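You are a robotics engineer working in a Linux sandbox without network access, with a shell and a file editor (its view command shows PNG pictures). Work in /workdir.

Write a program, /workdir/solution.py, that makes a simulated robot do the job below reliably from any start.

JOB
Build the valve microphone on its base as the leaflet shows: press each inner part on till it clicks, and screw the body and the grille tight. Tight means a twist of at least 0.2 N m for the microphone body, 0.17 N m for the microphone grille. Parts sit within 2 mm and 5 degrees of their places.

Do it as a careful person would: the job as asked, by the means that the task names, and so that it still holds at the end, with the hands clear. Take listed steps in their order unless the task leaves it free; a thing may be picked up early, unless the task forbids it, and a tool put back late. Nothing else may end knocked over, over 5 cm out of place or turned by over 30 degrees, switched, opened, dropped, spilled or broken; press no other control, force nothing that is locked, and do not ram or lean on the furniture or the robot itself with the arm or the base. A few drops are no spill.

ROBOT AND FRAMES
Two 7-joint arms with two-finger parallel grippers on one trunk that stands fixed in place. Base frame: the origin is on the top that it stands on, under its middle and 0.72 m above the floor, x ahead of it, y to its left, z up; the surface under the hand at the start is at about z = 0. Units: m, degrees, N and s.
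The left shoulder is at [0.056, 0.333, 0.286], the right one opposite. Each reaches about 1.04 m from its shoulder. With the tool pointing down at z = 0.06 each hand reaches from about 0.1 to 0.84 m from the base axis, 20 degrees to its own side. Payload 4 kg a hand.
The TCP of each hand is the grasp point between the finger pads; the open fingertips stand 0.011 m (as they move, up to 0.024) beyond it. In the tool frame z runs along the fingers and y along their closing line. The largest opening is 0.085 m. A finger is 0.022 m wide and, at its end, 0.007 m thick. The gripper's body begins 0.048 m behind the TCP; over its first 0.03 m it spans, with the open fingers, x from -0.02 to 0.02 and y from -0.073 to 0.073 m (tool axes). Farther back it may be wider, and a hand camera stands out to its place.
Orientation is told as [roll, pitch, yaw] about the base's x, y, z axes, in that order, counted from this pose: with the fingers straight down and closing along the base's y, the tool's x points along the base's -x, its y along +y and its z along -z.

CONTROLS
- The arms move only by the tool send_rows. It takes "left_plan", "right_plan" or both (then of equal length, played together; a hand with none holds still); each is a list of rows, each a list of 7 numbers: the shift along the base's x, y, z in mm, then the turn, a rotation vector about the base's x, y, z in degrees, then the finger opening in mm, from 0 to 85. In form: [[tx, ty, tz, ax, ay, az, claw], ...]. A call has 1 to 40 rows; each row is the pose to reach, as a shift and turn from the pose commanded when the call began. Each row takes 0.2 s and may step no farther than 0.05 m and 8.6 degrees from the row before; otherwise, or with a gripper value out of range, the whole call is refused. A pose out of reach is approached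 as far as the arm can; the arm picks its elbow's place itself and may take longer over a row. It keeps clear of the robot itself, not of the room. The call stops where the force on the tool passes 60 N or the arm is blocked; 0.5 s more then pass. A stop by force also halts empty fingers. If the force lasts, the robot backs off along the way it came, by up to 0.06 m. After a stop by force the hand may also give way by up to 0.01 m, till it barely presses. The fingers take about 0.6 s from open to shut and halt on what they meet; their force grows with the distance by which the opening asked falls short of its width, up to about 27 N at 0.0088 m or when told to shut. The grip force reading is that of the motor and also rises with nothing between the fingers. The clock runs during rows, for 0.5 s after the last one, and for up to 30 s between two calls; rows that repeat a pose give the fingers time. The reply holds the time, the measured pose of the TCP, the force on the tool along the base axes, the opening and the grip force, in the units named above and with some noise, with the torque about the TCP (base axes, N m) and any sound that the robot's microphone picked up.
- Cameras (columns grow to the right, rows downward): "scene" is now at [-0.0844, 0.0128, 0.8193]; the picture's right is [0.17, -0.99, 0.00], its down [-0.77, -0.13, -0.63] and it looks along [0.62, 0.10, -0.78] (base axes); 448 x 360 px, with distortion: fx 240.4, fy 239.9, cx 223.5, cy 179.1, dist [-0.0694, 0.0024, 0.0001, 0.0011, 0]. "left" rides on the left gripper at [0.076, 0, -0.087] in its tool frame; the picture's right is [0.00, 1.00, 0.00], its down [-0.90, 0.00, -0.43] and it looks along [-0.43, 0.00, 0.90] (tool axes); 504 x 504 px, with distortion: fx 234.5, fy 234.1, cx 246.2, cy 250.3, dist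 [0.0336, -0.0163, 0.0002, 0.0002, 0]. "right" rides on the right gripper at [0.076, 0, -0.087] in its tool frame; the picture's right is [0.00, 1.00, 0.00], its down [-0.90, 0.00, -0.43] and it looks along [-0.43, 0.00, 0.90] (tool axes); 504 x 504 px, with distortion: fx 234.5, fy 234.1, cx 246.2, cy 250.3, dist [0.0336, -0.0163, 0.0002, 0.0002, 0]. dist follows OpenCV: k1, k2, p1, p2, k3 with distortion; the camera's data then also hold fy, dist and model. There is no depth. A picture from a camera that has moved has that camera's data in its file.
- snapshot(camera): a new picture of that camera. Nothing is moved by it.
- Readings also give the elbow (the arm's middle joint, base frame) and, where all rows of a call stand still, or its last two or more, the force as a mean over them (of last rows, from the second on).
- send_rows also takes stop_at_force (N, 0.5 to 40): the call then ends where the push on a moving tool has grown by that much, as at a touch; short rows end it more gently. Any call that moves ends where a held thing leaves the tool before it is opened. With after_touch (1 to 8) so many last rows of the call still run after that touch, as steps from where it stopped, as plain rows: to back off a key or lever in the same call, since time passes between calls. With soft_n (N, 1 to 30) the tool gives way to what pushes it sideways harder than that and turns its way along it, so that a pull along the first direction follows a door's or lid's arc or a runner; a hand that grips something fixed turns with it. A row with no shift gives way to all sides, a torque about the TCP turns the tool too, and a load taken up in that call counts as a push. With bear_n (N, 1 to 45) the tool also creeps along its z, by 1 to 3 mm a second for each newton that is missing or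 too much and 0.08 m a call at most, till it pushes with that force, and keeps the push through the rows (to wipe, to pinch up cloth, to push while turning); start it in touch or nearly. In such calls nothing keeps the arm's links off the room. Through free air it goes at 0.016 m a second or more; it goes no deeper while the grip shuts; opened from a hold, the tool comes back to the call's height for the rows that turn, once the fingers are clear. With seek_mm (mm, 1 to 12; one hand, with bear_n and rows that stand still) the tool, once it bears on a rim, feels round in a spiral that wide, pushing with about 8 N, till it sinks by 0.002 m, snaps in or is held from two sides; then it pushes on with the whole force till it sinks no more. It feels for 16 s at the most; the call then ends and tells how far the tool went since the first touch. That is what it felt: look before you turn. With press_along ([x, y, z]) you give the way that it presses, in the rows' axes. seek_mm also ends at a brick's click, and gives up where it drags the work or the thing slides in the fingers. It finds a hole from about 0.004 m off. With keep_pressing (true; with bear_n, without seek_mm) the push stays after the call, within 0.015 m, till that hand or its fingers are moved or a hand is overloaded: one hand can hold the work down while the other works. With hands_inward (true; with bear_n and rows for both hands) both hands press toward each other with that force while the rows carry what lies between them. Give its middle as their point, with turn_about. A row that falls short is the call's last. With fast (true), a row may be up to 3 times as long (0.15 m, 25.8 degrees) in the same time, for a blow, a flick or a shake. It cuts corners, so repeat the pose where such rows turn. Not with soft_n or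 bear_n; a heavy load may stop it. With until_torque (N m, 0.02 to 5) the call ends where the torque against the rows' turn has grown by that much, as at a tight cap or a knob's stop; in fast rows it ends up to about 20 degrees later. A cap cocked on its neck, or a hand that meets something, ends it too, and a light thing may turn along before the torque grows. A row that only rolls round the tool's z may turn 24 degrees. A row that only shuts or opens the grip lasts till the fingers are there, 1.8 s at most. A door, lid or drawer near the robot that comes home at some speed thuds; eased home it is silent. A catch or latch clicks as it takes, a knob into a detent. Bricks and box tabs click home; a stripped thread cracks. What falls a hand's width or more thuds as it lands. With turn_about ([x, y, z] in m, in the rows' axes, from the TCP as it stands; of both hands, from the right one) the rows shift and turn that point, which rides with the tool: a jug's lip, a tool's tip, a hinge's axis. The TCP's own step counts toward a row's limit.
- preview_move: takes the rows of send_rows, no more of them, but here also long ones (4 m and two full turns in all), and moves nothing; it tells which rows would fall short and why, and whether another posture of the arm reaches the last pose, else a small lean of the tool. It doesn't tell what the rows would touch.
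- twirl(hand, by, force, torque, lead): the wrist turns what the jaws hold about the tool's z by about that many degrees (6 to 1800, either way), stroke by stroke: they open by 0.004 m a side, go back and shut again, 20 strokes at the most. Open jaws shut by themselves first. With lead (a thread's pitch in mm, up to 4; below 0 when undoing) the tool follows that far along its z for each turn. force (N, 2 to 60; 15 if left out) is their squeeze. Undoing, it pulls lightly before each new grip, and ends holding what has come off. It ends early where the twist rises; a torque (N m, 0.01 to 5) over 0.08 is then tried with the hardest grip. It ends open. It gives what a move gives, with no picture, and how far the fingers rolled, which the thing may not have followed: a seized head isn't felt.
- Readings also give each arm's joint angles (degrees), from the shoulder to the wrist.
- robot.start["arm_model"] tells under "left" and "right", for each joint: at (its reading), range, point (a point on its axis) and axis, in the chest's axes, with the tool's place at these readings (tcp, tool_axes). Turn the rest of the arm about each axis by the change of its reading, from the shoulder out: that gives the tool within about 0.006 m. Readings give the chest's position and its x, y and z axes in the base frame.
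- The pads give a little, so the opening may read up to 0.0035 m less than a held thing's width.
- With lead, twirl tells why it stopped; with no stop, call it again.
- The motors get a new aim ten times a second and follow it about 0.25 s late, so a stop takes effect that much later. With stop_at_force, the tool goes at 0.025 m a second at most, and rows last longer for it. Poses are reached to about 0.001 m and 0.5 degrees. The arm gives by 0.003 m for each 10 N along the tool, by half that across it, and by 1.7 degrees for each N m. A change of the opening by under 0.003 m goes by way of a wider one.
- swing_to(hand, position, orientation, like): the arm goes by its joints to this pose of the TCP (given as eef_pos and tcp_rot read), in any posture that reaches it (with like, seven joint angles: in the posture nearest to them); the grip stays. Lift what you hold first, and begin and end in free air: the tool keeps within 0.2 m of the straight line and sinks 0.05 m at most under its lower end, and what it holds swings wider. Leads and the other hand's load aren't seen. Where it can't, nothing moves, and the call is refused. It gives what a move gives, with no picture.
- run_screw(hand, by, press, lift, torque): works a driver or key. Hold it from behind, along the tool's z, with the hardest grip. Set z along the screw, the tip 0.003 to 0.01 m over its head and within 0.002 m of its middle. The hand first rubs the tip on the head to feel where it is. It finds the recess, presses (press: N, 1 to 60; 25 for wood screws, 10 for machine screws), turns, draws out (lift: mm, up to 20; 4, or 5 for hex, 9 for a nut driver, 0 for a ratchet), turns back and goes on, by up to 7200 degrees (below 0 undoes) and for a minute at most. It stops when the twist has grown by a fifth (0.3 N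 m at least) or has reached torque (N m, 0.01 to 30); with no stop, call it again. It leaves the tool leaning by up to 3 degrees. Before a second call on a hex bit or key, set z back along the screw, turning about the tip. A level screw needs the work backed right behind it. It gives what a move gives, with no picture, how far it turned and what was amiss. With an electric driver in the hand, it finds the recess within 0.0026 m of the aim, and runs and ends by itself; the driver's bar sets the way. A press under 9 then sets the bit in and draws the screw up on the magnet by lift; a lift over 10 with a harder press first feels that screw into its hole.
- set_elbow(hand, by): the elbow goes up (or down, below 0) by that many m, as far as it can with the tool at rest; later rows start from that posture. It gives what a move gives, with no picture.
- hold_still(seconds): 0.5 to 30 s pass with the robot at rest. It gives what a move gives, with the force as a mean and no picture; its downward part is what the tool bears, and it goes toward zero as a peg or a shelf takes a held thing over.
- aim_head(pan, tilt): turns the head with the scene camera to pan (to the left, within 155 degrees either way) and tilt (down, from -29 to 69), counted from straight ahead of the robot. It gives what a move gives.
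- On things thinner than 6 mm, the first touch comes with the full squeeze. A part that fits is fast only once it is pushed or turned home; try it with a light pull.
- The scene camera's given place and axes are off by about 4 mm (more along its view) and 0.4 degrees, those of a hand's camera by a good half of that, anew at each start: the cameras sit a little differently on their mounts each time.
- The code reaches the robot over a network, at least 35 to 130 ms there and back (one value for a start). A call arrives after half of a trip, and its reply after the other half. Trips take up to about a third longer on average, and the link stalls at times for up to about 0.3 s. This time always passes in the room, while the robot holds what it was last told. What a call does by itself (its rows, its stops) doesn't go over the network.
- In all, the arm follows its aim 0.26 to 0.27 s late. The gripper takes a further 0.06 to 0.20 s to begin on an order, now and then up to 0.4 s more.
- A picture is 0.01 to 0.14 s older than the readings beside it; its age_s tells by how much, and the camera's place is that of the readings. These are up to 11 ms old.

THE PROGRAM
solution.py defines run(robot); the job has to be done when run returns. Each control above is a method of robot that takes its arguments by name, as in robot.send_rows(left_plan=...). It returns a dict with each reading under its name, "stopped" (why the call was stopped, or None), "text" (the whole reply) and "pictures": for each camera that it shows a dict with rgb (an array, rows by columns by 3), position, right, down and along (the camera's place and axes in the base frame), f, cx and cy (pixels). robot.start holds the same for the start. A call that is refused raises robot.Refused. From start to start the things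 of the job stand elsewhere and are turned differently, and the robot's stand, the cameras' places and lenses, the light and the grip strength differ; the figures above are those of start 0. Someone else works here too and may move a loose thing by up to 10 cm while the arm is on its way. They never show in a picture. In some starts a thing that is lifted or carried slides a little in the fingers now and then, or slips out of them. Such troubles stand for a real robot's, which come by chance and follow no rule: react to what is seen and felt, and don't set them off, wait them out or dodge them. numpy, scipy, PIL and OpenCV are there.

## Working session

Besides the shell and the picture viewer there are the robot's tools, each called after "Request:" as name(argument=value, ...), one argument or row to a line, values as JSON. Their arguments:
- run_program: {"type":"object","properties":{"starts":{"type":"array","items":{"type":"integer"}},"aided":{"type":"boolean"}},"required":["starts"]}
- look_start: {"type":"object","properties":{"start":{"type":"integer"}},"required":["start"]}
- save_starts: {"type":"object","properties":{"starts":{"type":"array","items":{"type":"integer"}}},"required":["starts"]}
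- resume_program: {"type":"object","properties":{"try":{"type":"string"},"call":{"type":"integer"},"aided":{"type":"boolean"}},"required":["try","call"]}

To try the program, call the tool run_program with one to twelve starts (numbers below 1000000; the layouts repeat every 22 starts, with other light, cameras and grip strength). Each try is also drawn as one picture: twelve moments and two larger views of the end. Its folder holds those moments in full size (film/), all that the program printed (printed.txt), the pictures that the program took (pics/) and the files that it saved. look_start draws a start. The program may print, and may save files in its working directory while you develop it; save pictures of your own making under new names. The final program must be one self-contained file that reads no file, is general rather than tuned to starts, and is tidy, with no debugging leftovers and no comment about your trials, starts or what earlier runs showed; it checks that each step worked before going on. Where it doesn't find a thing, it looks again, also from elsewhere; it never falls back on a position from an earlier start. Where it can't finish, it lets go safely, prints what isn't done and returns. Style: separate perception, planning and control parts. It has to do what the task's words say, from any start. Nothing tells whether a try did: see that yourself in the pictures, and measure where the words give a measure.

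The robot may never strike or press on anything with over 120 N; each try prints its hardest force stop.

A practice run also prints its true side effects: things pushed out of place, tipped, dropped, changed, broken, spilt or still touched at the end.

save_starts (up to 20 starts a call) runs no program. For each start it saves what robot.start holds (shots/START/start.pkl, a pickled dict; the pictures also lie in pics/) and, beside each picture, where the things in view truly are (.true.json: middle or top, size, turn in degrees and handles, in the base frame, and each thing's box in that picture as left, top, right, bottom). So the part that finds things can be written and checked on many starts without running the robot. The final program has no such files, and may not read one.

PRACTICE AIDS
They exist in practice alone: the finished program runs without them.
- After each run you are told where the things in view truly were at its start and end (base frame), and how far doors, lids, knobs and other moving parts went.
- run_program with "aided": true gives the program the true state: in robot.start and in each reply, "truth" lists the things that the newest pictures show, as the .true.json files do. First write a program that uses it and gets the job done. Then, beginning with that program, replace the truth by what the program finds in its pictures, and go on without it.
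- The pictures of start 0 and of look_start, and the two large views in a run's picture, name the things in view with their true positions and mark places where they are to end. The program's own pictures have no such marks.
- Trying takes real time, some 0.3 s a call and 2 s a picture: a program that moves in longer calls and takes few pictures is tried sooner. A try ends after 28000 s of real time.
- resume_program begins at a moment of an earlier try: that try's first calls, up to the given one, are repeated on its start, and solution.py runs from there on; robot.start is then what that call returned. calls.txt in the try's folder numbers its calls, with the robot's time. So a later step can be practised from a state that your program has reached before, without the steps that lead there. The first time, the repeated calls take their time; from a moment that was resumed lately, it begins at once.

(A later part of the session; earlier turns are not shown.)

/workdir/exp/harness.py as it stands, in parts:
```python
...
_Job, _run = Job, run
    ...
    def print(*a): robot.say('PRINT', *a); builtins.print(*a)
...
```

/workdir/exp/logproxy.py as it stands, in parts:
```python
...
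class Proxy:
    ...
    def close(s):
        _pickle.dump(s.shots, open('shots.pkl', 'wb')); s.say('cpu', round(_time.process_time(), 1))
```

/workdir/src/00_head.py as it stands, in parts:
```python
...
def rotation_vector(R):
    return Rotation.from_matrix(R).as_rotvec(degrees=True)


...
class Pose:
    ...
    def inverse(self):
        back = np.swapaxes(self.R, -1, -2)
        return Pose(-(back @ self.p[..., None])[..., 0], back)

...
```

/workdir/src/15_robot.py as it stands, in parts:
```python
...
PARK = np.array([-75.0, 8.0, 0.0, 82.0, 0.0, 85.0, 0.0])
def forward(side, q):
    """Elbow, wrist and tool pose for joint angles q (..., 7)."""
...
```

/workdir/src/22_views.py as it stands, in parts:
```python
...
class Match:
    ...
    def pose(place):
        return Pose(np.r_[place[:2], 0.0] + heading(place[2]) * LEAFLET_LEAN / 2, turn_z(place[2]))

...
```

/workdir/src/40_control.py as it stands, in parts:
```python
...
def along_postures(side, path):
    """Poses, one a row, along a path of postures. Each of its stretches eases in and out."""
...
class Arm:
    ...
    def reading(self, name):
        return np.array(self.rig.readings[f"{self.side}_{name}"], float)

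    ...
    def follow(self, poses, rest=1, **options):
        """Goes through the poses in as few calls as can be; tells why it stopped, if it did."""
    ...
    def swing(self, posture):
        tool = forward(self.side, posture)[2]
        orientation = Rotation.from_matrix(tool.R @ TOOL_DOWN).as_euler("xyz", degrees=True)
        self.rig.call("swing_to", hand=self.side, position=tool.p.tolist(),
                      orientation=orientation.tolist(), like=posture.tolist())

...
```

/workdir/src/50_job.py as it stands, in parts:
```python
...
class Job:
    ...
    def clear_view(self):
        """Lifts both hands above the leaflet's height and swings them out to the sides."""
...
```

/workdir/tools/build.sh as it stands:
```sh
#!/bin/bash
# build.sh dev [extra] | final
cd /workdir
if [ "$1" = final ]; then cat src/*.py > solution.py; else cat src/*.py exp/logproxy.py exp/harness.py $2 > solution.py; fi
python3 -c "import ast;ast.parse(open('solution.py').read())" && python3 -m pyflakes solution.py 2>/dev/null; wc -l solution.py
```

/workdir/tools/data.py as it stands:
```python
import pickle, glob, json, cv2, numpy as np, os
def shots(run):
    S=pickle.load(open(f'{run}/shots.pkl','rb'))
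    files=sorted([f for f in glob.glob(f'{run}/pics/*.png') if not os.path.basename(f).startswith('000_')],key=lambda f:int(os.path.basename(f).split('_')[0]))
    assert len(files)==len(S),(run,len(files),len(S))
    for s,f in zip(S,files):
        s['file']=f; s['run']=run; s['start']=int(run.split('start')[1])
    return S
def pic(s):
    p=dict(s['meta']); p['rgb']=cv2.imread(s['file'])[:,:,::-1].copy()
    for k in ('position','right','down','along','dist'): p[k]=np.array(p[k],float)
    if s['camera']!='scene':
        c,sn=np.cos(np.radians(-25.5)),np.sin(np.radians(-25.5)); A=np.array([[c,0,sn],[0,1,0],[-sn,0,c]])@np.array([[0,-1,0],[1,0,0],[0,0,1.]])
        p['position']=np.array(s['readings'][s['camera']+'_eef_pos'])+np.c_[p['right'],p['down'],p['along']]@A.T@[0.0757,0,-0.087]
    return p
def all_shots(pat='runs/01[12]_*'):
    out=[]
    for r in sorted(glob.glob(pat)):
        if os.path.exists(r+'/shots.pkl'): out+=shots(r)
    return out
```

```bash
cd /workdir && grep '^#' runs/013_start91/log.txt | cut -c1-230 | head -150
```

```text
# searched 20.7s missing ['transformer', 'board', 'valve', 'damper', 'body', 'mount', 'capsule', 'grille'] hints [('transformer', 0.57), ('transformer', 0.52), ('board', 0.46), ('valve', 0.87), ('damper', 1.35), ('grille', 0.47), 
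#   hint transformer 0.57 refuted err=[-53.9, -231.6, 2.6] tilt 157/90
#   hint transformer 0.52 refuted err=[-51.4, -349.5, 1.3] tilt 173/90
#   hint grille 0.47 refuted err=[-51.9, 209.8, -0.0] tilt 0/0
#   hint board 0.46 refuted err=[-131.3, -394.5, 11.4] tilt 34/0
# searched 25.5s missing ['transformer', 'board', 'valve', 'damper', 'body', 'mount', 'capsule', 'grille'] hints [('valve', 0.87), ('damper', 1.35), ('grille', 0.47), ('transformer', 0.56), ('board', 0.57), ('board', 0.53), ('gril
#   hint valve 0.87 FOUND err=[0.9, 0.2, -0.5] tilt 0/0
#   hint board 0.57 refuted err=[-128.1, -398.9, 12.1] tilt 160/0
#   hint transformer 0.56 refuted err=[-23.2, -418.0, 5.4] tilt 149/90
#   hint board 0.53 refuted err=[-127.3, -411.6, 13.7] tilt 85/0
# searched 27.5s missing ['transformer', 'board', 'damper', 'body', 'mount', 'capsule', 'grille'] hints [('damper', 1.35), ('grille', 0.47), ('grille', 0.97), ('transformer', 0.47), ('transformer', 0.52), ('board', 0.5), ('capsule
# calibrated right True [-0.1, 2.1, 1.5] [-0.12, -0.01, 0.02] err=[0.5, 0.3, -0.5] tilt 0/0
#   hint damper 1.35 FOUND err=[0.7, 1.1, -0.5] tilt 0/0
# searched 16.6s missing ['transformer', 'board', 'body', 'mount', 'capsule', 'grille'] hints [('grille', 0.47), ('grille', 0.97), ('transformer', 0.47), ('transformer', 0.52), ('board', 0.5), ('capsule', 0.46), ('transformer', 0.
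#   hint grille 0.97 FOUND err=[-0.4, 0.0, -0.0] tilt 0/0
#   hint capsule 0.55 refuted err=[30.8, 469.3, -0.9] tilt 34/0
#   hint transformer 0.52 refuted err=[59.6, -343.2, 9.6] tilt 160/90
#   hint board 0.5 refuted err=[-120.3, -404.8, 12.4] tilt 156/0
# searched 15.8s missing ['transformer', 'board', 'body', 'mount', 'capsule'] hints [('transformer', 0.47), ('transformer', 0.52), ('board', 0.5), ('capsule', 0.46), ('transformer', 0.49), ('board', 0.5), ('transformer', 0.47), ('
#   hint board 0.57 refuted err=[-117.1, -394.8, 12.1] tilt 159/0
#   hint transformer 0.57 FOUND err=[17.3, -320.4, 4.0] tilt 150/90
#   hint board 0.5 refuted err=[-124.1, -404.4, 11.7] tilt 162/0
#   hint capsule 0.48 refuted err=[37.0, 493.4, 0.6] tilt 27/0
#   hint capsule 0.46 refuted err=[52.9, 488.0, 0.0] tilt 0/0
# searched 16.9s missing ['board', 'body', 'mount', 'capsule'] hints [('board', 0.5), ('board', 0.51), ('board', 0.52)] unsearched 378
# calibrated left True [1.6, 2.4, -1.3] [-0.13, 0.09, 0.03] err=[0.4, 0.3, -0.5] tilt 0/0
# ====== output transformer {'name': 'output transformer', 'centre': [0.184, 0.501, 0.015], 'size': [0.03, 0.03, 0.033], 'yaw': -5.0, 'tilt': 90, 'foot_top_z': [-0.003, 0.032]}
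#   hint board 0.52 refuted err=[-124.4, -393.1, 12.0] tilt 161/0
#   hint board 0.51 refuted err=[-122.3, -398.3, 13.4] tilt 40/0
# searched 8.0s missing ['board', 'body', 'mount', 'capsule'] hints [('board', 0.5), ('capsule', 0.46)] unsearched 372
#   hint board 0.5 refuted err=[-152.0, -185.2, 5.4] tilt 127/0
# searched 11.8s missing ['board', 'body', 'mount', 'capsule'] hints [('capsule', 0.46), ('board', 0.66)] unsearched 352
#   hint board 0.66 FOUND err=[0.5, 0.1, 0.0] tilt 0/0
# searched 15.4s missing ['body', 'mount', 'capsule'] hints [('capsule', 0.46)] unsearched 292
# searched 7.2s missing ['body', 'mount', 'capsule'] hints [('capsule', 0.46), ('capsule', 0.48)] unsearched 288
# searched 7.2s missing ['body', 'mount', 'capsule'] hints [('capsule', 0.48)] unsearched 283
# searched 11.7s missing ['body', 'mount', 'capsule'] hints [('body', 1.02), ('capsule', 0.6), ('capsule', 0.64), ('capsule', 0.5)] unsearched 214
#   hint body 1.02 FOUND err=[-0.4, 0.4, -0.5] tilt 0/0
#   hint capsule 0.6 refuted err=[166.9, 49.5, -3.2] tilt 114/0
# searched 5.0s missing ['mount', 'capsule'] hints [('capsule', 0.64), ('capsule', 0.5), ('mount', 1.17)] unsearched 197
#   hint mount 1.17 FOUND err=[0.2, -0.1, -0.5] tilt 0/0
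# searched 0.2s missing ['capsule'] hints [('capsule', 0.64), ('capsule', 0.5)] unsearched 183
#   hint capsule 0.64 FOUND err=[0.5, 0.3, 0.0] tilt 0/0
# searched 3.0s missing [] hints [] unsearched 168
# LOSE transformer {'name': 'output transformer', 'centre': [0.184, 0.501, 0.015], 'size': [0.03, 0.03, 0.033], 'yaw': -5.0, 'tilt': 90, 'foot_top_z': [-0.003, 0.032]}
# searched 1.0s missing ['transformer'] hints [('transformer', 0.81)] unsearched 411
#   hint transformer 0.81 FOUND err=[0.2, 0.3, -0.2] tilt 87/90
# searched 1.4s missing [] hints [] unsearched 383
# settle transformer True [0.79, 0.97] err=[0.3, 0.1, 0.0] tilt 89/90
# settle transformer True [0.8, 0.96, 0.88] err=[0.1, 0.1, 0.0] tilt 89/90
# grasp ('left', np.float64(4.4), np.float64(0.03), np.float64(0.054), 'slant 70', [0.48, -0.3, 0.0]) 0.2s
# settle transformer True [1.02] err=[0.0, 0.4, 0.0] tilt 89/90
# settle transformer True [1.07] err=[0.1, 0.9, 0.0] tilt 89/90
# settle transformer True [1.09, 1.04] err=[-0.5, 0.6, -0.5] tilt 0/0
# grasp ('right', np.float64(2.0), np.float64(0.03), np.float64(0.054), 'slant 0', None) 0.0s
# settle transformer True [1.04] err=[-0.6, 0.8, -0.5] tilt 0/0
# settle transformer True [0.98] err=[-0.5, 0.8, -0.5] tilt 0/0
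# held transformer err=[-0.6, -0.8, -0.2] tilt 0/0
# settle base True [1.12] err=[-0.0, 0.4, -0.5] tilt 0/0
# TOP transformer 0.1
# ====== round circuit board {'name': 'round circuit board', 'centre': [0.311, 0.526, 0.01], 'size': [0.041, 0.041, 0.02], 'yaw': 38.0, 'tilt': 0, 'foot_top_z': [0.0, 0.02]}
# settle board True [1.08, 0.95] err=[-0.8, -0.4, 0.0] tilt 0/0
# grasp ('left', np.float64(2.3), np.float64(0.023), np.float64(0.047), 'slant 0', [0.33, 0.09, 0.0]) 0.1s
# settle board True [0.87] err=[-0.1, -0.9, 0.0] tilt 0/0
# LOSE board {'name': 'round circuit board', 'centre': [0.355, 0.482, 0.01], 'size': [0.041, 0.041, 0.02], 'yaw': 38.0, 'tilt': 0, 'foot_top_z': [0.0, 0.02]}
# searched 0.8s missing ['board'] hints [('board', 0.52)] unsearched 475
#   hint board 0.52 FOUND err=[0.5, -0.3, 0.0] tilt 0/0
# searched 1.3s missing [] hints [] unsearched 438
# settle board True [0.97, 0.92] err=[0.1, 0.0, 0.0] tilt 0/0
# grasp ('left', np.float64(0.3), np.float64(0.023), np.float64(0.047), 'slant 0', [0.33, 0.27, 0.0]) 0.1s
# settle board True [0.94] err=[-0.2, -0.5, 0.0] tilt 0/0
# settle board True [0.93] err=[0.1, -0.2, 0.0] tilt 0/0
# settle board True [1.0, 0.96] err=[-0.2, -1.2, 0.0] tilt 0/0
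# grasp ('right', np.float64(2.0), np.float64(0.023), np.float64(0.047), 'slant 0', None) 0.0s
# settle board True [0.92] err=[-1.2, -0.4, 0.0] tilt 0/0
# settle board True [0.87] err=[-1.3, -0.3, 0.0] tilt 0/0
# held board err=[-0.1, -1.0, 0.2] tilt 0/1
# settle base True [1.08] err=[0.2, 0.3, -0.5] tilt 0/0
# TOP board 0.2
# ====== microphone valve {'name': 'microphone valve', 'centre': [0.177, 0.315, 0.036], 'size': [0.021, 0.021, 0.053], 'yaw': -105.0, 'tilt': 0, 'foot_top_z': [0.009, 0.062]}
# settle valve True [0.86, 0.89] err=[0.6, 0.4, -0.5] tilt 0/0
# grasp ('right', np.float64(1.7), np.float64(0.021), np.float64(0.045), 'slant 15', [0.33, 0.27, 0.0]) 0.5s
# settle valve True [0.71] err=[-0.6, -0.2, -0.5] tilt 0/0
# settle valve True [0.65] err=[-1.2, -0.1, -0.5] tilt 0/0
# settle valve True [0.91, 0.83] err=[0.5, -0.9, -0.5] tilt 0/0
# grasp ('right', np.float64(0.2), np.float64(0.021), np.float64(0.045), 'slant 0', None) 0.1s
# settle valve True [0.79] err=[-0.8, -0.3, -0.5] tilt 0/0
# settle valve True [0.77] err=[-0.3, -0.2, -0.5] tilt 0/0
# held valve err=[-0.5, -0.6, -0.9] tilt 0/1
# settle base True [1.12] err=[0.1, 0.3, -0.5] tilt 0/0
# TOP valve -0.3
# ====== valve damper {'name': 'valve damper', 'centre': [0.13, 0.272, 0.008], 'size': [0.029, 0.029, 0.015], 'yaw': 161.0, 'tilt': 0, 'foot_top_z': [0.0, 0.015]}
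# settle damper True [1.31, 1.32] err=[-0.2, 0.4, -0.5] tilt 0/0
# grasp ('right', np.float64(4.3), np.float64(0.029), np.float64(0.053), 'slant 15', [0.33, 0.27, 0.0]) 1.5s
# settle damper True [1.26] err=[0.2, 1.0, -0.5] tilt 0/0
# settle damper True [1.09] err=[0.2, 1.3, -0.5] tilt 0/0
# settle damper True [1.35, 1.36] err=[-0.3, 0.5, -0.5] tilt 0/0
# grasp ('right', np.float64(0.1), np.float64(0.029), np.float64(0.053), 'slant 0', None) 0.1s
# settle damper True [1.36] err=[-0.6, 0.2, -0.5] tilt 0/0
# settle damper True [1.32] err=[-1.2, 0.4, -0.5] tilt 0/0
# held damper err=[-0.4, -1.2, -0.8] tilt 0/1
# settle base True [1.17] err=[0.3, 0.4, -0.5] tilt 0/0
# TOP damper 0.1
# ====== microphone body {'name': 'microphone body', 'centre': [0.297, -0.253, 0.066], 'size': [0.052, 0.052, 0.113], 'yaw': 39.0, 'tilt': 0, 'foot_top_z': [0.009, 0.122]}
# settle body True [1.12, 1.02] err=[0.1, 0.7, -0.5] tilt 0/0
# grasp ('right', np.float64(0.4), np.float64(0.052), np.float64(0.076), 'slant 0', None) 0.1s
# settle body True [1.14] err=[-0.2, 0.5, -0.5] tilt 0/0
# settle body True [1.15] err=[-0.3, 0.7, -0.5] tilt 0/0
# held body err=[0.1, 0.9, 0.1] tilt 0/0
# settle base True [1.01] err=[0.5, 0.6, -0.5] tilt 0/0
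# TOP body 0.3
# ====== capsule mount {'name': 'capsule mount', 'centre': [0.076, -0.237, 0.011], 'size': [0.041, 0.041, 0.021], 'yaw': 46.0, 'tilt': 0, 'foot_top_z': [0.0, 0.021]}
# settle mount True [1.15, 1.23] err=[-0.4, 0.0, -0.5] tilt 0/0
# grasp ('right', np.float64(7.0), np.float64(0.041), np.float64(0.065), 'slant 45', [0.36, -0.18, 0.0]) 1.0s
# settle mount True [1.16] err=[-0.4, -0.4, -0.5] tilt 0/0
# settle mount True [1.09] err=[-0.5, -0.0, -0.5] tilt 0/0
# settle mount True [1.18, 1.17] err=[-0.1, -0.2, -0.5] tilt 0/0
# grasp ('right', np.float64(0.3), np.float64(0.019), np.float64(0.043), 'slant 0', None) 0.1s
# settle mount True [1.25] err=[-0.5, -0.1, -0.5] tilt 0/0
# settle mount True [1.05] err=[-0.4, 0.5, -0.5] tilt 0/0
# held mount err=[-0.2, -0.3, -0.7] tilt 0/1
# settle base True [1.09] err=[0.4, 0.3, -0.5] tilt 0/0
# TOP mount 0.2
# ====== microphone capsule {'name': 'microphone capsule', 'centre': [0.143, -0.347, 0.024], 'size': [0.034, 0.014, 0.048], 'yaw': 100.0, 'tilt': 0, 'foot_top_z': [0.0, 0.048]}
# settle capsule True [0.99, 1.03] err=[0.1, 0.0, -0.0] tilt 0/0
# grasp ('right', np.float64(5.8), np.float64(0.034), np.float64(0.058), 'slant 45', [0.39, -0.27, 0.0]) 0.5s
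# settle capsule True [0.93] err=[-0.6, 0.0, -0.0] tilt 0/0
# settle capsule True [0.83] err=[0.6, 0.8, -0.0] tilt 0/0
# settle capsule True [1.07, 1.04] err=[0.6, -0.2, -0.0] tilt 0/0
# grasp ('right', np.float64(1.3), np.float64(0.012), np.float64(0.036), 'slant 0', None) 0.1s
# settle capsule True [1.14] err=[0.9, -0.6, -0.0] tilt 0/0
# settle capsule True [1.19] err=[0.9, 0.2, -0.0] tilt 0/0
# held capsule err=[-0.4, -0.4, -0.2] tilt 0/0
# settle base True [1.1] err=[0.5, 0.1, -0.5] tilt 0/0
# TOP capsule -0.8
# ====== microphone grille {'name': 'microphone grille', 'centre': [0.224, -0.037, 0.037], 'size': [0.052, 0.052, 0.074], 'yaw': 171.0, 'tilt': 0, 'foot_top_z': [0.0, 0.075]}
# settle grille True [0.93, 1.06] err=[0.2, 0.9, 0.0] tilt 0/0
# grasp ('right', np.float64(0.2), np.float64(0.052), np.float64(0.076), 'slant 0', None) 0.1s
# settle grille True [0.79] err=[-0.0, 0.5, 0.0] tilt 0/0
# settle grille True [0.8] err=[-0.3, 0.6, 0.0] tilt 0/0
# held grille err=[0.2, -0.1, -0.7] tilt 0/0
# settle base True [1.04] err=[0.7, 0.1, -0.5] tilt 0/0
# TOP grille -0.2
# PRINT The microphone is built.
# cpu 286.3
```

```bash
cd /workdir && grep -n 'swing_to\|set_elbow' runs/013_start*/log.txt | cut -c1-330 | head -40
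```

```text
runs/013_start89/log.txt:3:3 t=10.7 swing_to l   p=[0.1639,0.7165,0.3943] r=[0.0,4.8,-105.2] F=[-0.5,0.0,0.3] M=[0.0,0.0,-0.01] o=0.0852 q=[-79,8,-4,82,1,85,0] 
runs/013_start89/log.txt:4:4 t=18.6 swing_to r   p=[0.1638,-0.7167,0.3935] r=[0.0,5.2,104.8] F=[-0.9,-0.1,-0.1] M=[0.01,0.01,-0.01] o=0.0854 q=[-74,8,1,82,0,85,0] 
runs/013_start89/log.txt:9:9 t=35.2 set_elbow r  {'by': 0.2} p=[0.4658,0.1172,0.2079] r=[20.0,1.5,-44.3] F=[0.2,0.5,0.0] M=[-0.02,0.04,0.0] o=0.0854 q=[37,33,-16,86,12,43,78] ['right hand out of reach,approached as far as the arm can: row 1']
runs/013_start89/log.txt:14:14 t=45.5 set_elbow r  {'by': 0.2} p=[0.4197,0.1656,0.2076] r=[-19.8,1.5,145.9] F=[1.3,0.4,-0.3] M=[0.0,0.01,0.03] o=0.0854 q=[69,34,24,85,-19,45,-74] ['right hand out of reach,approached as far as the arm can: row 1']
runs/013_start89/log.txt:22:18 t=87.5 set_elbow r  {'by': 0.2} p=[0.1627,-0.7154,0.396] r=[0.1,4.8,104.9] F=[1.1,-0.8,0.0] M=[-0.01,0.03,0.02] o=0.0854 q=[-28,11,59,83,-10,87,11] ['right hand out of reach,approached as far as the arm can: row 1']
runs/013_start89/log.txt:26:22 t=98.1 set_elbow l  {'by': 0.2} p=[0.5144,0.1939,0.2077] r=[-0.2,0.3,163.3] F=[0.7,0.1,-0.4] M=[0.01,0.03,0.03] o=0.0852 q=[0,30,-26,89,14,64,-12] ['left hand out of reach,approached as far as the arm can: row 1']
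runs/013_start89/log.txt:29:25 t=104.7 set_elbow l  {'by': 0.2} p=[0.4845,0.175,0.2071] r=[-0.2,-0.1,78.3] F=[-0.3,0.4,-0.2] M=[-0.03,0.02,-0.01] o=0.0852 q=[14,25,-9,94,4,61,78] ['left hand out of reach,approached as far as the arm can: row 1']
runs/013_start89/log.txt:84:52 t=213.6 set_elbow l  {'by': 0.2} p=[0.4291,-0.0015,0.2753] r=[20.0,1.8,-142.8] F=[0.3,-0.2,0.5] M=[0.02,-0.01,0.02] o=0.0852 q=[69,16,37,101,-18,48,-62] ['left hand out of reach,approached as far as the arm can: row 1']
runs/013_start89/log.txt:98:62 t=244.4 set_elbow l  {'by': 0.2} p=[0.1653,0.7167,0.3955] r=[-0.1,5.0,-105.2] F=[0.1,0.1,-0.1] M=[-0.02,0.02,0.0] o=0.0852 q=[-27,11,61,83,-11,86,12] ['left hand out of reach,approached as far as the arm can: row 1']
runs/013_start89/log.txt:100:64 t=251.6 set_elbow r  {'by': 0.2} p=[-0.1016,-0.3361,0.2653] r=[13.4,15.2,-28.7] F=[0.5,0.2,0.2] M=[0.03,0.01,0.01] o=0.0854 q=[-107,-19,23,132,25,78,-90] ['right hand out of reach,approached as far as the arm can: row 1']
runs/013_start89/log.txt:105:68 t=261.0 set_elbow r  {'by': 0.2} p=[-0.1594,-0.3399,0.2137] r=[-32.9,-24.6,171.2] F=[-0.1,0.2,-0.1] M=[0.03,0.0,-0.02] o=0.0854 q=[-89,8,41,138,36,61,90] ['right hand out of reach,approached as far as the arm can: row 1']
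runs/013_start89/log.txt:120:79 t=294.0 set_elbow l  {'by': 0.2} p=[0.29,0.0008,0.2121] r=[-32.8,-24.5,-28.4] F=[0.2,-0.2,0.2] M=[-0.01,-0.01,0.01] o=0.0852 q=[62,9,35,136,-76,40,-109] ['left hand out of reach,approached as far as the arm can: row 1']
runs/013_start89/log.txt:124:82 t=299.6 set_elbow l  {'by': 0.2} p=[0.491,0.1025,0.2438] r=[15.5,-12.4,-91.8] F=[0.1,-0.6,0.6] M=[-0.02,0.01,0.01] o=0.0852 q=[44,16,26,105,-19,43,-99] ['left hand out of reach,approached as far as the arm can: row 1']
runs/013_start89/log.txt:166:114 t=360.0 set_elbow l  {'by': 0.2} p=[0.7007,0.1897,0.2105] r=[53.0,-34.0,-79.9] F=[-0.9,1.0,0.2] M=[-0.04,-0.01,-0.02] o=0.0854 q=[-1,35,-18,116,-12,-31,-112] ['left hand out of reach,approached as far as the arm can: row 1']
runs/013_start89/log.txt:224:154 t=445.2 set_elbow l  {'by': 0.2} p=[0.0972,0.176,0.1923] r=[16.6,-19.2,109.6] F=[-0.5,-0.3,0.1] M=[0.0,0.02,0.03] o=0.0851 q=[19,10,-40,129,-7,65,12] ['left hand out of reach,approached as far as the arm can: row 1']
runs/013_start89/log.txt:232:159 t=455.8 set_elbow l  {'by': 0.2} p=[0.254,0.0105,0.2161] r=[0.2,-0.2,99.9] F=[-0.1,-0.1,-0.3] M=[-0.02,0.0,-0.02] o=0.0851 q=[39,17,-25,106,8,59,13] ['left hand out of reach,approached as far as the arm can: row 1']
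runs/013_start89/log.txt:275:189 t=526.1 set_elbow l  {'by': 0.2} p=[0.2596,0.0936,0.3464] r=[0.2,-0.1,90.3] F=[0.8,-0.9,-0.5] M=[0.01,-0.02,-0.06] o=0.0851 q=[0,2,-51,98,2,81,39] ['left hand out of reach,approached as far as the arm can: row 1']
runs/013_start89/log.txt:291:200 t=549.8 set_elbow l  {'by': 0.2} p=[0.2908,0.0014,0.2132] r=[-32.6,-24.4,-28.2] F=[-0.4,0.7,0.2] M=[0.0,-0.03,-0.03] o=0.0851 q=[0,11,-35,134,-68,26,-118] ['left hand out of reach,approached as far as the arm can: row 1']
runs/013_start89/log.txt:301:207 t=568.4 set_elbow l  {'by': 0.2} p=[-0.0579,0.4573,0.2884] r=[0.0,-25.1,-47.1] F=[0.3,0.6,0.1] M=[0.03,0.0,-0.02] o=0.0851 q=[-93,2,42,114,0,89,3] ['left hand out of reach,approached as far as the arm can: row 1']
runs/013_start89/log.txt:316:218 t=597.2 set_elbow r  {'by': 0.2} p=[0.2062,0.2337,0.1856] r=[53.1,-33.5,9.0] F=[0.7,0.1,-0.4] M=[-0.04,0.0,0.01] o=0.0854 q=[88,33,19,132,12,-44,114] ['right hand out of reach,approached as far as the arm can: row 1']
runs/013_start89/log.txt:357:238 t=706.1 set_elbow r  {'by': 0.2} p=[0.1632,-0.7165,0.3942] r=[-0.2,4.7,105.0] F=[0.4,0.8,-0.4] M=[-0.01,-0.02,0.01] o=0.0854 q=[-42,9,42,83,-7,86,8] ['right hand out of reach,approached as far as the arm can: row 1']
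runs/013_start89/log.txt:362:242 t=774.1 set_elbow r  {'by': 0.2} p=[0.163,-0.7178,0.3915] r=[0.2,4.9,105.1] F=[0.1,0.2,0.3] M=[0.01,0.0,0.0] o=0.0854 q=[-43,9,39,83,-6,85,7] ['right hand out of reach,approached as far as the arm can: row 1']
runs/013_start89/log.txt:367:246 t=786.5 set_elbow l  {'by': 0.2} p=[-0.1795,0.3118,0.2968] r=[15.4,-12.6,-168.7] F=[-0.1,-0.4,-0.5] M=[-0.05,0.01,-0.01] o=0.0851 q=[-120,-15,29,123,28,74,126] ['left hand out of reach,approached as far as the arm can: row 1']
runs/013_start89/log.txt:372:250 t=798.3 set_elbow r  {'by': 0.2} p=[-0.1013,-0.3349,0.2677] r=[13.1,15.1,-28.9] F=[-0.4,0.5,-0.4] M=[0.0,0.01,0.05] o=0.0854 q=[-104,-20,25,132,25,80,-92] ['right hand out of reach,approached as far as the arm can: row 1']
runs/013_start89/log.txt:380:256 t=815.9 set_elbow r  {'by': 0.2} p=[0.6094,0.162,0.3234] r=[-28.4,29.4,178.3] F=[-0.7,-0.6,-0.6] M=[0.01,-0.01,-0.01] o=0.0854 q=[38,34,-5,70,-2,36,-34] ['right hand out of reach,approached as far as the arm can: row 1']
runs/013_start89/log.txt:388:262 t=828.2 set_elbow r  {'by': 0.2} p=[0.3246,0.0005,0.2333] r=[15.4,-12.5,-3.0] F=[-0.4,0.9,0.1] M=[-0.04,-0.01,-0.01] o=0.0854 q=[17,12,-41,115,17,37,111] ['right hand out of reach,approached as far as the arm can: row 1']
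runs/013_start89/log.txt:392:265 t=863.3 set_elbow r  {'by': 0.2} p=[-0.1706,-0.1771,0.266] r=[0.1,-0.2,-19.4] F=[-0.4,0.5,0.0] M=[0.02,-0.03,-0.03] o=0.0854 q=[48,-4,-93,114,-4,66,22] 
runs/013_start89/log.txt:396:268 t=900.6 set_elbow r  {'by': 0.2} p=[0.1937,-0.2583,0.3478] r=[19.7,1.7,-97.2] F=[-0.3,-0.1,0.5] M=[-0.01,0.02,0.0] o=0.0854 q=[-82,35,-166,123,28,90,-4] ['right hand out of reach,approached as far as the arm can: row 1']
runs/013_start89/log.txt:400:271 t=906.7 set_elbow r  {'by': 0.2} p=[0.6347,0.0325,0.2415] r=[0.1,19.9,-163.1] F=[0.6,0.0,0.1] M=[-0.01,0.0,-0.05] o=0.0854 q=[-136,-42,-156,63,-14,59,-6] ['right hand out of reach,approached as far as the arm can: row 1']
runs/013_start89/log.txt:404:274 t=912.6 set_elbow r  {'by': 0.2} p=[0.2716,-0.0049,0.2362] r=[24.9,-2.1,134.2] F=[0.3,0.1,0.4] M=[0.01,0.02,0.03] o=0.0854 q=[-127,-32,-174,81,-6,92,-92] ['right hand out of reach,approached as far as the arm can: row 1']
runs/013_start89/log.txt:408:277 t=919.3 set_elbow r  {'by': 0.2} p=[0.5194,-0.3373,0.3656] r=[-15.6,-12.7,50.2] F=[1.1,0.9,0.5] M=[0.02,0.02,-0.02] o=0.0854 q=[-150,-8,-139,92,-9,62,-120] ['right hand out of reach,approached as far as the arm can: row 1']
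runs/013_start89/log.txt:412:280 t=926.7 set_elbow r  {'by': 0.2} p=[0.4906,0.1578,0.2165] r=[0.1,0.2,143.4] F=[-0.9,0.1,-0.1] M=[-0.01,-0.01,-0.03] o=0.0854 q=[-126,-54,-154,38,-21,90,-75] ['right hand out of reach,approached as far as the arm can: row 1']
runs/013_start89/log.txt:416:283 t=931.5 set_elbow r  {'by': 0.2} p=[0.3182,-0.0763,0.2173] r=[-0.1,0.0,144.0] F=[-0.1,0.2,0.7] M=[0.01,0.0,0.03] o=0.0854 q=[-117,-15,-152,109,-8,58,-68] ['right hand out of reach,approached as far as the arm can: row 1']
runs/013_start89/log.txt:420:286 t=935.8 set_elbow r  {'by': 0.2} p=[0.5483,0.0186,0.2753] r=[0.1,-0.3,-160.9] F=[-0.3,-0.4,0.4] M=[0.02,0.01,0.0] o=0.0854 q=[-138,-44,-157,48,-16,91,-6] ['right hand out of reach,approached as far as the arm can: row 1']
runs/013_start89/log.txt:424:289 t=940.5 set_elbow r  {'by': 0.2} p=[0.2943,0.1555,0.2179] r=[0.3,0.1,-131.3] F=[-0.1,0.8,-0.1] M=[0.0,-0.02,-0.02] o=0.0854 q=[-105,-37,-156,74,-15,73,-2] ['right hand out of reach,approached as far as the arm can: row 1']
runs/013_start89/log.txt:428:292 t=946.7 set_elbow r  {'by': 0.2} p=[0.7519,-0.0456,0.2432] r=[-0.1,20.1,-171.1] F=[0.1,0.0,-0.5] M=[0.02,0.01,0.02] o=0.0854 q=[-152,-52,-162,40,-11,69,-8] ['right hand out of reach,approached as far as the arm can: row 1']
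runs/013_start89/log.txt:432:295 t=953.0 set_elbow r  {'by': 0.2} p=[0.864,0.1414,0.2617] r=[0.1,59.9,-149.5] F=[-0.5,0.1,0.2] M=[0.01,-0.02,0.01] o=0.0854 q=[-145,-60,-160,46,-46,19,32] ['right hand out of reach,approached as far as the arm can: row 1']
runs/013_start89/log.txt:436:298 t=958.1 set_elbow r  {'by': 0.2} p=[0.7549,0.0123,0.2449] r=[-0.2,19.9,-167.4] F=[-0.7,0.0,0.7] M=[0.0,0.01,0.01] o=0.0854 q=[-152,-59,-169,26,-6,76,-11] ['right hand out of reach,approached as far as the arm can: row 1']
runs/013_start89/log.txt:440:301 t=962.8 set_elbow r  {'by': 0.2} p=[0.775,-0.0733,0.2459] r=[-0.2,20.0,-174.4] F=[0.8,0.8,1.1] M=[-0.05,0.02,-0.01] o=0.0854 q=[-155,-55,-159,34,-14,73,-8] ['right hand out of reach,approached as far as the arm can: row 1']
runs/013_start89/log.txt:444:304 t=970.1 set_elbow r  {'by': 0.2} p=[0.9392,-0.2701,0.2986] r=[0.2,40.0,-175.8] F=[0.2,-0.1,0.5] M=[-0.01,-0.01,0.0] o=0.0854 q=[-175,-62,-157,18,-25,61,7] ['right hand out of reach,approached as far as the arm can: row 1']
```

```bash
cd /workdir && for r in runs/012_* runs/013_*; do echo $r $(stat -c '%y' $r/solution.py | cut -c12-19) $(stat -c '%y' $r/log.txt | cut -c12-19) $(grep -o 't=[0-9.]*' $r/log.txt | tail -1) calls $(grep -vc '^#' $r/log.txt) pics $(ls $r/pics/*.png | wc -l); done; ls -la --time-style=full-iso runs/013_start91/pics | sed -n '4,8p;$p'; grep -n '^[0-9]* t=' runs/013_start89/log.txt | sed -n '185,200p' | cut -c1-260
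```

```text
runs/012_start66 19:55:25 19:57:28 t=62.5 calls 42 pics 12
runs/012_start68 19:55:00 20:01:42 t=236.2 calls 125 pics 38
runs/012_start69 19:55:22 20:00:05 t=138.8 calls 62 pics 26
runs/012_start70 19:55:48 20:00:13 t=128.0 calls 61 pics 27
runs/012_start71 19:55:53 20:03:48 t=301.3 calls 180 pics 42
runs/012_start73 19:54:58 20:01:18 t=221.1 calls 129 pics 32
runs/012_start75 19:55:01 20:00:52 t=187.7 calls 95 pics 32
runs/012_start79 19:55:51 20:05:49 t=396.0 calls 174 pics 43
runs/012_start82 19:55:52 20:00:25 t=134.5 calls 56 pics 26
runs/012_start83 19:55:20 20:02:19 t=262.8 calls 156 pics 40
runs/012_start84 19:54:59 20:00:22 t=161.4 calls 96 pics 26
runs/012_start86 19:55:25 20:00:11 t=140.3 calls 58 pics 27
runs/013_start89 21:35:17 22:28:47 t=1983.3 calls 736 pics 187
runs/013_start91 21:35:16 22:06:25 t=1198.5 calls 423 pics 96
-rw-r--r-- 1 agent agent    273 1970-01-01 00:00:00.000000000 +0000 000_left.json
-rw-r--r-- 1 agent agent 283569 1970-01-01 00:00:00.000000000 +0000 000_left.png
-rw-r--r-- 1 agent agent    273 1970-01-01 00:00:00.000000000 +0000 000_right.json
-rw-r--r-- 1 agent agent 303803 1970-01-01 00:00:00.000000000 +0000 000_right.png
-rw-r--r-- 1 agent agent    277 1970-01-01 00:00:00.000000000 +0000 000_scene.json
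-rw-r--r-- 1 agent agent 285082 1970-01-01 00:00:00.000000000 +0000 454_right.png
415:282 t=930.1  r 11x[-171.4,-232.2,0.6,0.2,0.1,0.3,85.0]  p=[0.318,-0.0763,0.2173] r=[-0.1,0.0,144.0] F=[0.9,-0.1,-0.3] M=[-0.03,-0.01,-0.01] o=0.0854 q=[-106,-17,-138,108,-13,60,-62] 
416:283 t=931.5 set_elbow r  {'by': 0.2} p=[0.3182,-0.0763,0.2173] r=[-0.1,0.0,144.0] F=[-0.1,0.2,0.7] M=[0.01,0.0,0.03] o=0.0854 q=[-117,-15,-152,109,-8,58,-68] ['right hand out of reach,approached as far as the arm can: row 1']
419:285 t=934.7  r 11x[228.9,93.8,57.5,-0.1,0.0,55.5,85.0]  p=[0.5486,0.0186,0.2758] r=[0.0,-0.3,-160.8] F=[0.4,0.4,0.5] M=[0.01,0.01,0.01] o=0.0854 q=[-135,-45,-149,48,-21,92,-3] 
420:286 t=935.8 set_elbow r  {'by': 0.2} p=[0.5483,0.0186,0.2753] r=[0.1,-0.3,-160.9] F=[-0.3,-0.4,0.4] M=[0.02,0.01,0.0] o=0.0854 q=[-138,-44,-157,48,-16,91,-6] ['right hand out of reach,approached as far as the arm can: row 1']
423:288 t=939.4  r 11x[-253.3,136.2,-58.2,0.3,-0.2,29.5,85.0]  p=[0.2939,0.1555,0.2181] r=[0.3,0.1,-131.3] F=[0.4,-0.2,0.4] M=[0.0,0.01,0.0] o=0.0854 q=[-101,-38,-148,73,-20,74,2] 
424:289 t=940.5 set_elbow r  {'by': 0.2} p=[0.2943,0.1555,0.2179] r=[0.3,0.1,-131.3] F=[-0.1,0.8,-0.1] M=[0.0,-0.02,-0.02] o=0.0854 q=[-105,-37,-156,74,-15,73,-2] ['right hand out of reach,approached as far as the arm can: row 1']
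427:291 t=945.1  r 17x[459.5,-200.1,24.3,10.0,-17.7,-39.5,85.0]  p=[0.7519,-0.0458,0.2431] r=[-0.1,20.1,-171.1] F=[0.0,0.2,0.2] M=[-0.02,0.02,0.03] o=0.0854 q=[-146,-55,-141,40,-31,72,-1] 
428:292 t=946.7 set_elbow r  {'by': 0.2} p=[0.7519,-0.0456,0.2432] r=[-0.1,20.1,-171.1] F=[0.1,0.0,-0.5] M=[0.02,0.01,0.02] o=0.0854 q=[-152,-52,-162,40,-11,69,-8] ['right hand out of reach,approached as far as the arm can: row 1']
431:294 t=951.6  r 10x[109.6,186.9,19.0,13.4,-37.8,20.6,85.0]  p=[0.8637,0.1416,0.2617] r=[0.0,60.0,-149.5] F=[0.9,0.5,0.2] M=[-0.03,0.02,0.0] o=0.0854 q=[-143,-61,-154,46,-56,21,37] 
432:295 t=953.0 set_elbow r  {'by': 0.2} p=[0.864,0.1414,0.2617] r=[0.1,59.9,-149.5] F=[-0.5,0.1,0.2] M=[0.01,-0.02,0.01] o=0.0854 q=[-145,-60,-160,46,-46,19,32] ['right hand out of reach,approached as far as the arm can: row 1']
435:297 t=956.2  r 10x[-107.8,-128.0,-16.0,-14.7,37.3,-17.0,85.0]  p=[0.7548,0.0122,0.2451] r=[-0.2,19.9,-167.4] F=[0.5,0.4,0.0] M=[0.0,0.02,0.02] o=0.0854 q=[-146,-61,-139,25,-34,80,-5] 
436:298 t=958.1 set_elbow r  {'by': 0.2} p=[0.7549,0.0123,0.2449] r=[-0.2,19.9,-167.4] F=[-0.7,0.0,0.7] M=[0.0,0.01,0.01] o=0.0854 q=[-152,-59,-169,26,-6,76,-11] ['right hand out of reach,approached as far as the arm can: row 1']
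439:300 t=961.5  r 6x[21.1,-86.0,0.8,-0.2,-0.1,-6.9,85.0]  p=[0.775,-0.0733,0.246] r=[-0.2,20.0,-174.2] F=[-0.2,-0.1,-0.1] M=[0.0,0.0,-0.01] o=0.0854 q=[-152,-56,-149,34,-24,74,-5] 
440:301 t=962.8 set_elbow r  {'by': 0.2} p=[0.775,-0.0733,0.2459] r=[-0.2,20.0,-174.4] F=[0.8,0.8,1.1] M=[-0.05,0.02,-0.01] o=0.0854 q=[-155,-55,-159,34,-14,73,-8] ['right hand out of reach,approached as far as the arm can: row 1']
443:303 t=968.6  r 15x[162.9,-197.1,52.3,1.5,-19.9,-1.8,85.0]  p=[0.9392,-0.2697,0.2984] r=[0.2,40.0,-175.8] F=[-0.2,-0.2,1.3] M=[0.02,0.0,0.01] o=0.0854 q=[-173,-63,-144,17,-38,63,9] 
444:304 t=970.1 set_elbow r  {'by': 0.2} p=[0.9392,-0.2701,0.2986] r=[0.2,40.0,-175.8] F=[0.2,-0.1,0.5] M=[-0.01,-0.01,0.0] o=0.0854 q=[-175,-62,-157,18,-25,61,7] ['right hand out of reach,approached as far as the arm can: row 1']
```

```bash
cd /workdir && cat > exp/swingtest.py <<'EOF'
def run(robot):
    robot = Proxy(robot); job = _Job(robot); job.clear_view()
    arm = job.arms['right']
    def q(): return np.round(arm.reading('joint angles')).tolist()
    def sw(p):
        t0 = job.rig.readings['time_s']; q0 = arm.reading('joint angles')
        try: arm.swing(np.array(p, float))
        except Mishap as m: print('refused', p, m); return
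        e = forward('right', np.array(p, float))[2]
        print('dq', np.round(arm.reading('joint angles') - q0).tolist(), 'dt %.1f' % (job.rig.readings['time_s'] - t0), 'q', q(), 'miss', np.round((arm.pose.p - e.p) * 1000, 1).tolist(), np.round(rotation_vector(arm.pose.R @ e.R.T), 1).tolist())
    sw([-55, 8, 0, 82, 0, 85, 0]); sw([-15, 8, 0, 82, 0, 85, 0]); sw([-15, 8, 0, 82, 0, 85, 80]); sw([-75, 8, 0, 82, 0, 85, 20])
    sw([-75, 8, 0, 82, 0, 85, 15]); sw([-75, 28, 0, 62, 20, 65, 0]); sw(PARK)
    goal = np.array([25., 6, 0, 85, 0, 85, 0])
    arm.follow(along_postures('right', [arm.posture, goal])); print('rows', q()); sw(goal)
    sw(PARK); sw([-75, -10, 0, 110, 0, 75, 0]); sw([20, -10, 0, 110, 0, 75, -100]); sw(PARK)
    robot.close()
EOF
tools/build.sh dev exp/swingtest.py
cat > dev/drift.py <<'EOF'
exec(open('/workdir/dev/lib.py').read())
import re
rows=[]
for l in open('runs/013_start91/log.txt'):
    m=re.match(r'(\d+) t=([\d.]+) (\w*) ([lr]) (\d*)x?.*q=(\[.*?\])',l)
    if m: rows.append((float(m[2]),m[3],m[4],m[5],np.array(eval(m[6]),float),l))
tot={}
for a,b in zip(rows,rows[1:]):
    k=b[1] or ('guard' if 'stop_at' in b[5] else 'long' if int(b[3] or 0)>6 else 'short'); tot[k]=tot.get(k,0)+min(b[0]-a[0],(int(b[3])*.2+1 if b[3] and k!='guard' else 999))
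print(tot)
for t,name,s,n,q,l in rows:
    if abs(q[2])>40 and not name and int(n)>8:
        side='left' if s=='l' else 'right'; tool=forward(side,q)[2]; g=inverse(side,tool)[0]
        d=forward(side,np.linspace(q,g,11))[2].p-tool.p
        print(q,np.round(g),'dev mm',np.round(d[5]*1000))
EOF
python3 dev/drift.py | head -40
```

```text
2044 solution.py
{'short': 168.20000000000041, 'swing_to': 15.4, 'aim_head': 6.300000000000001, 'long': 411.5999999999993, 'set_elbow': 29.20000000000004, 'guard': 180.00000000000034, 'twirl': 190.70000000000005}
[-10.  27. -45.  84.  20.  74.  33.] [19. 22.  0. 84. -0. 71. 51.] dev mm [ -5.   0. -11.]
[ 45.  43. -60.  85.  38.  74.  50.] [78. 31.  0. 85.  0. 64. 81.] dev mm [-11. -17. -26.]
[-23.  12.  67.  83. -13.  87.  14.] [-76.   6.   0.  83.  -1.  85.   1.] dev mm [ -2.  -2. -12.]
[  0.   1. -50. 127.   1.  53. -79.] [ 49.   1.   0. 127.   0.  53. -78.] dev mm [-0.  0. -0.]
[ -7.   8. -68. 124.  10.  54. -11.] [ 55.   3.   0. 124.   1.  53.   1.] dev mm [-1.  3. -6.]
[-14.  22. -96. 126.  27.  59.  45.] [ 62.   2.   0. 126.   1.  52.  80.] dev mm [ -9.  19. -29.]
[-19.  13. -53. 124.  14.  49.  15.] [ 26.   9.   0. 124.   0.  47.  31.] dev mm [-4.  2. -6.]
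[ 33.  28. -48.  71.  27.  70. 112.] [ 61.  23.   0.  71.   0.  66. 130.] dev mm [ -5.   1. -16.]
[-23.  12.  66.  84. -12.  86.  13.] [-76.   6.   0.  84.   0.  85.   0.] dev mm [ -2.   2. -12.]
[-36.   9.  48.  84.  -8.  85.   9.] [-76.   7.   0.  84.  -1.  84.   1.] dev mm [-1. -1. -5.]
[ 91.  48.  54. 108.  40. -38.  66.] [ 57.  36.   0. 108.  -1. -25. 131.] dev mm [ 16.   3. -20.]
[-26.  12.  56.  82. -11.  86.  12.] [-70.   8.   0.  82.  -0.  85.   1.] dev mm [-1.  1. -8.]
[-22.  10.  59.  83.  -9.  87.   6.] [-70.   6.   0.  83.   0.  86.  -4.] dev mm [-1. -2. -8.]
[ -6.  22.  41. 127. -23.  38.   3.] [-38.  18.   0. 127.   1.  35. -23.] dev mm [-6. -5. -6.]
[-37.   9.  47.  83.  -7.  86.   9.] [-76.   7.   0.  83.   0.  86.   1.] dev mm [-1.  1. -4.]
[ 33.  48. -50. 121. -29. -47. -81.] [  67.   37.    0.  121.   -1.  -38. -130.] dev mm [ -8.   4. -21.]
[ 42.  23.  42. 124. -23.  41. -63.] [ 10.  18.   0. 124.   0.  38. -88.] dev mm [-8. -2. -7.]
[-38.   9.  45.  83.  -7.  85.   8.] [-75.   7.   0.  83.   0.  85.   1.] dev mm [-0. -1. -4.]
```

Request:
run_program(
  starts=[92],
  aided=true,
)

```text
start 92: the program ran to its end; ended at 64 s after 17 calls; force stops 0; side effects: none; picture: runs/014_start92/film.png
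truly, at the start (base frame, m): microphone base middle [0.509, -0.021, 0.018], turned 67.0 degrees; output transformer middle [0.276, -0.249, 0.02], turned -29.0 degrees; round circuit board middle [0.12, -0.141, 0.014], turned 47.0 degrees; microphone valve middle [0.331, -0.225, 0.027], turned -24.0 degrees; valve damper middle [0.402, 0.086, 0.008], turned -63.0 degrees; microphone body middle [0.684, 0.264, 0.066], turned -41.0 degrees; capsule mount middle [0.699, 0.182, 0.02], turned -58.0 degrees; microphone capsule middle [0.461, 0.201, 0.024], turned -28.0 degrees; microphone grille middle [0.538, 0.165, 0.037], turned 148.0 degrees; microphone leaflet middle [0.224, 0.207, 0.133], turned 44.0 degrees; microphone insides board middle [0.239, -0.15, 0.009], turned 44.0 degrees; microphone shell board middle [0.692, 0.263, 0.01], turned 27.0 degrees
truly, at the end (base frame, m): microphone base middle [0.509, -0.021, 0.018], turned 67.0 degrees; output transformer middle [0.276, -0.249, 0.02], turned -29.0 degrees; round circuit board middle [0.12, -0.141, 0.014], turned 47.0 degrees; microphone valve middle [0.331, -0.225, 0.027], turned -24.0 degrees; valve damper middle [0.402, 0.086, 0.008], turned -63.0 degrees; microphone body middle [0.684, 0.264, 0.066], turned -41.0 degrees; capsule mount middle [0.699, 0.182, 0.02], turned -58.0 degrees; microphone capsule middle [0.461, 0.201, 0.024], turned -28.0 degrees; microphone grille middle [0.538, 0.165, 0.037], turned 148.0 degrees
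dq [18.0, -0.0, -2.0, 0.0, 0.0, -0.0, -1.0] dt 1.7 q [-55.0, 8.0, 0.0, 82.0, 0.0, 85.0, 0.0] miss [0.3, 0.0, -0.2] [-0.0, -0.0, -0.2]
dq [39.0, 0.0, -2.0, -0.0, 0.0, 0.0, -0.0] dt 2.6 q [-16.0, 8.0, -1.0, 82.0, 0.0, 85.0, -0.0] miss [0.6, 0.9, 0.0] [0.1, 0.2, -0.1]
dq [-2.0, -0.0, -1.0, 0.0, 0.0, -0.0, 80.0] dt 4.8 q [-18.0, 8.0, -3.0, 82.0, 0.0, 85.0, 80.0] miss [0.1, -0.0, 0.0] [0.1, -0.3, -0.0]
dq [-56.0, 0.0, 4.0, -0.0, -0.0, 0.0, -59.0] dt 3.8 q [-74.0, 8.0, 2.0, 82.0, -0.0, 85.0, 21.0] miss [-0.2, 0.1, 0.0] [0.1, 0.0, 0.1]
dq [1.0, 0.0, 1.0, 0.0, 0.0, -0.0, -5.0] dt 1.0 q [-73.0, 8.0, 2.0, 82.0, -0.0, 85.0, 16.0] miss [0.0, 0.1, -0.4] [0.1, 0.1, 0.0]
dq [-2.0, 20.0, -3.0, -20.0, 20.0, -20.0, -15.0] dt 1.9 q [-75.0, 28.0, -0.0, 62.0, 20.0, 65.0, 0.0] miss [-0.5, -0.1, -0.1] [0.3, 0.1, 0.1]
dq [-2.0, -20.0, -2.0, 20.0, -20.0, 20.0, -0.0] dt 1.9 q [-77.0, 8.0, -2.0, 82.0, 0.0, 85.0, 0.0] miss [-0.5, 0.1, 0.4] [0.0, -0.1, 0.0]
rows [-13.0, 10.0, -46.0, 84.0, 8.0, 85.0, -8.0]
dq [37.0, -4.0, 45.0, 1.0, -8.0, -0.0, 8.0] dt 2.9 q [24.0, 6.0, -2.0, 85.0, 0.0, 85.0, 0.0] miss [-0.0, -0.2, -0.3] [-0.1, -0.0, -0.0]
dq [-100.0, 2.0, 1.0, -3.0, -0.0, 0.0, 0.0] dt 5.3 q [-76.0, 8.0, -1.0, 82.0, -0.0, 85.0, 0.0] miss [0.0, -0.1, -0.6] [0.1, -0.1, 0.2]
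dq [1.0, -18.0, 1.0, 28.0, 0.0, -10.0, 0.0] dt 2.0 q [-75.0, -10.0, 0.0, 110.0, -0.0, 75.0, 1.0] miss [0.0, -0.1, 0.5] [-0.1, -0.1, 0.2]
dq [91.0, 0.0, -3.0, 0.0, -0.0, -0.0, -100.0] dt 5.8 q [16.0, -10.0, -3.0, 110.0, -0.0, 75.0, -99.0] miss [-0.5, -0.3, -0.2] [-0.2, -0.1, 0.2]
dq [-90.0, 18.0, 5.0, -28.0, 0.0, 10.0, 100.0] dt 5.8 q [-73.0, 8.0, 2.0, 82.0, -0.0, 85.0, 0.0] miss [0.0, 0.1, -0.6] [0.1, 0.1, -0.0]
```

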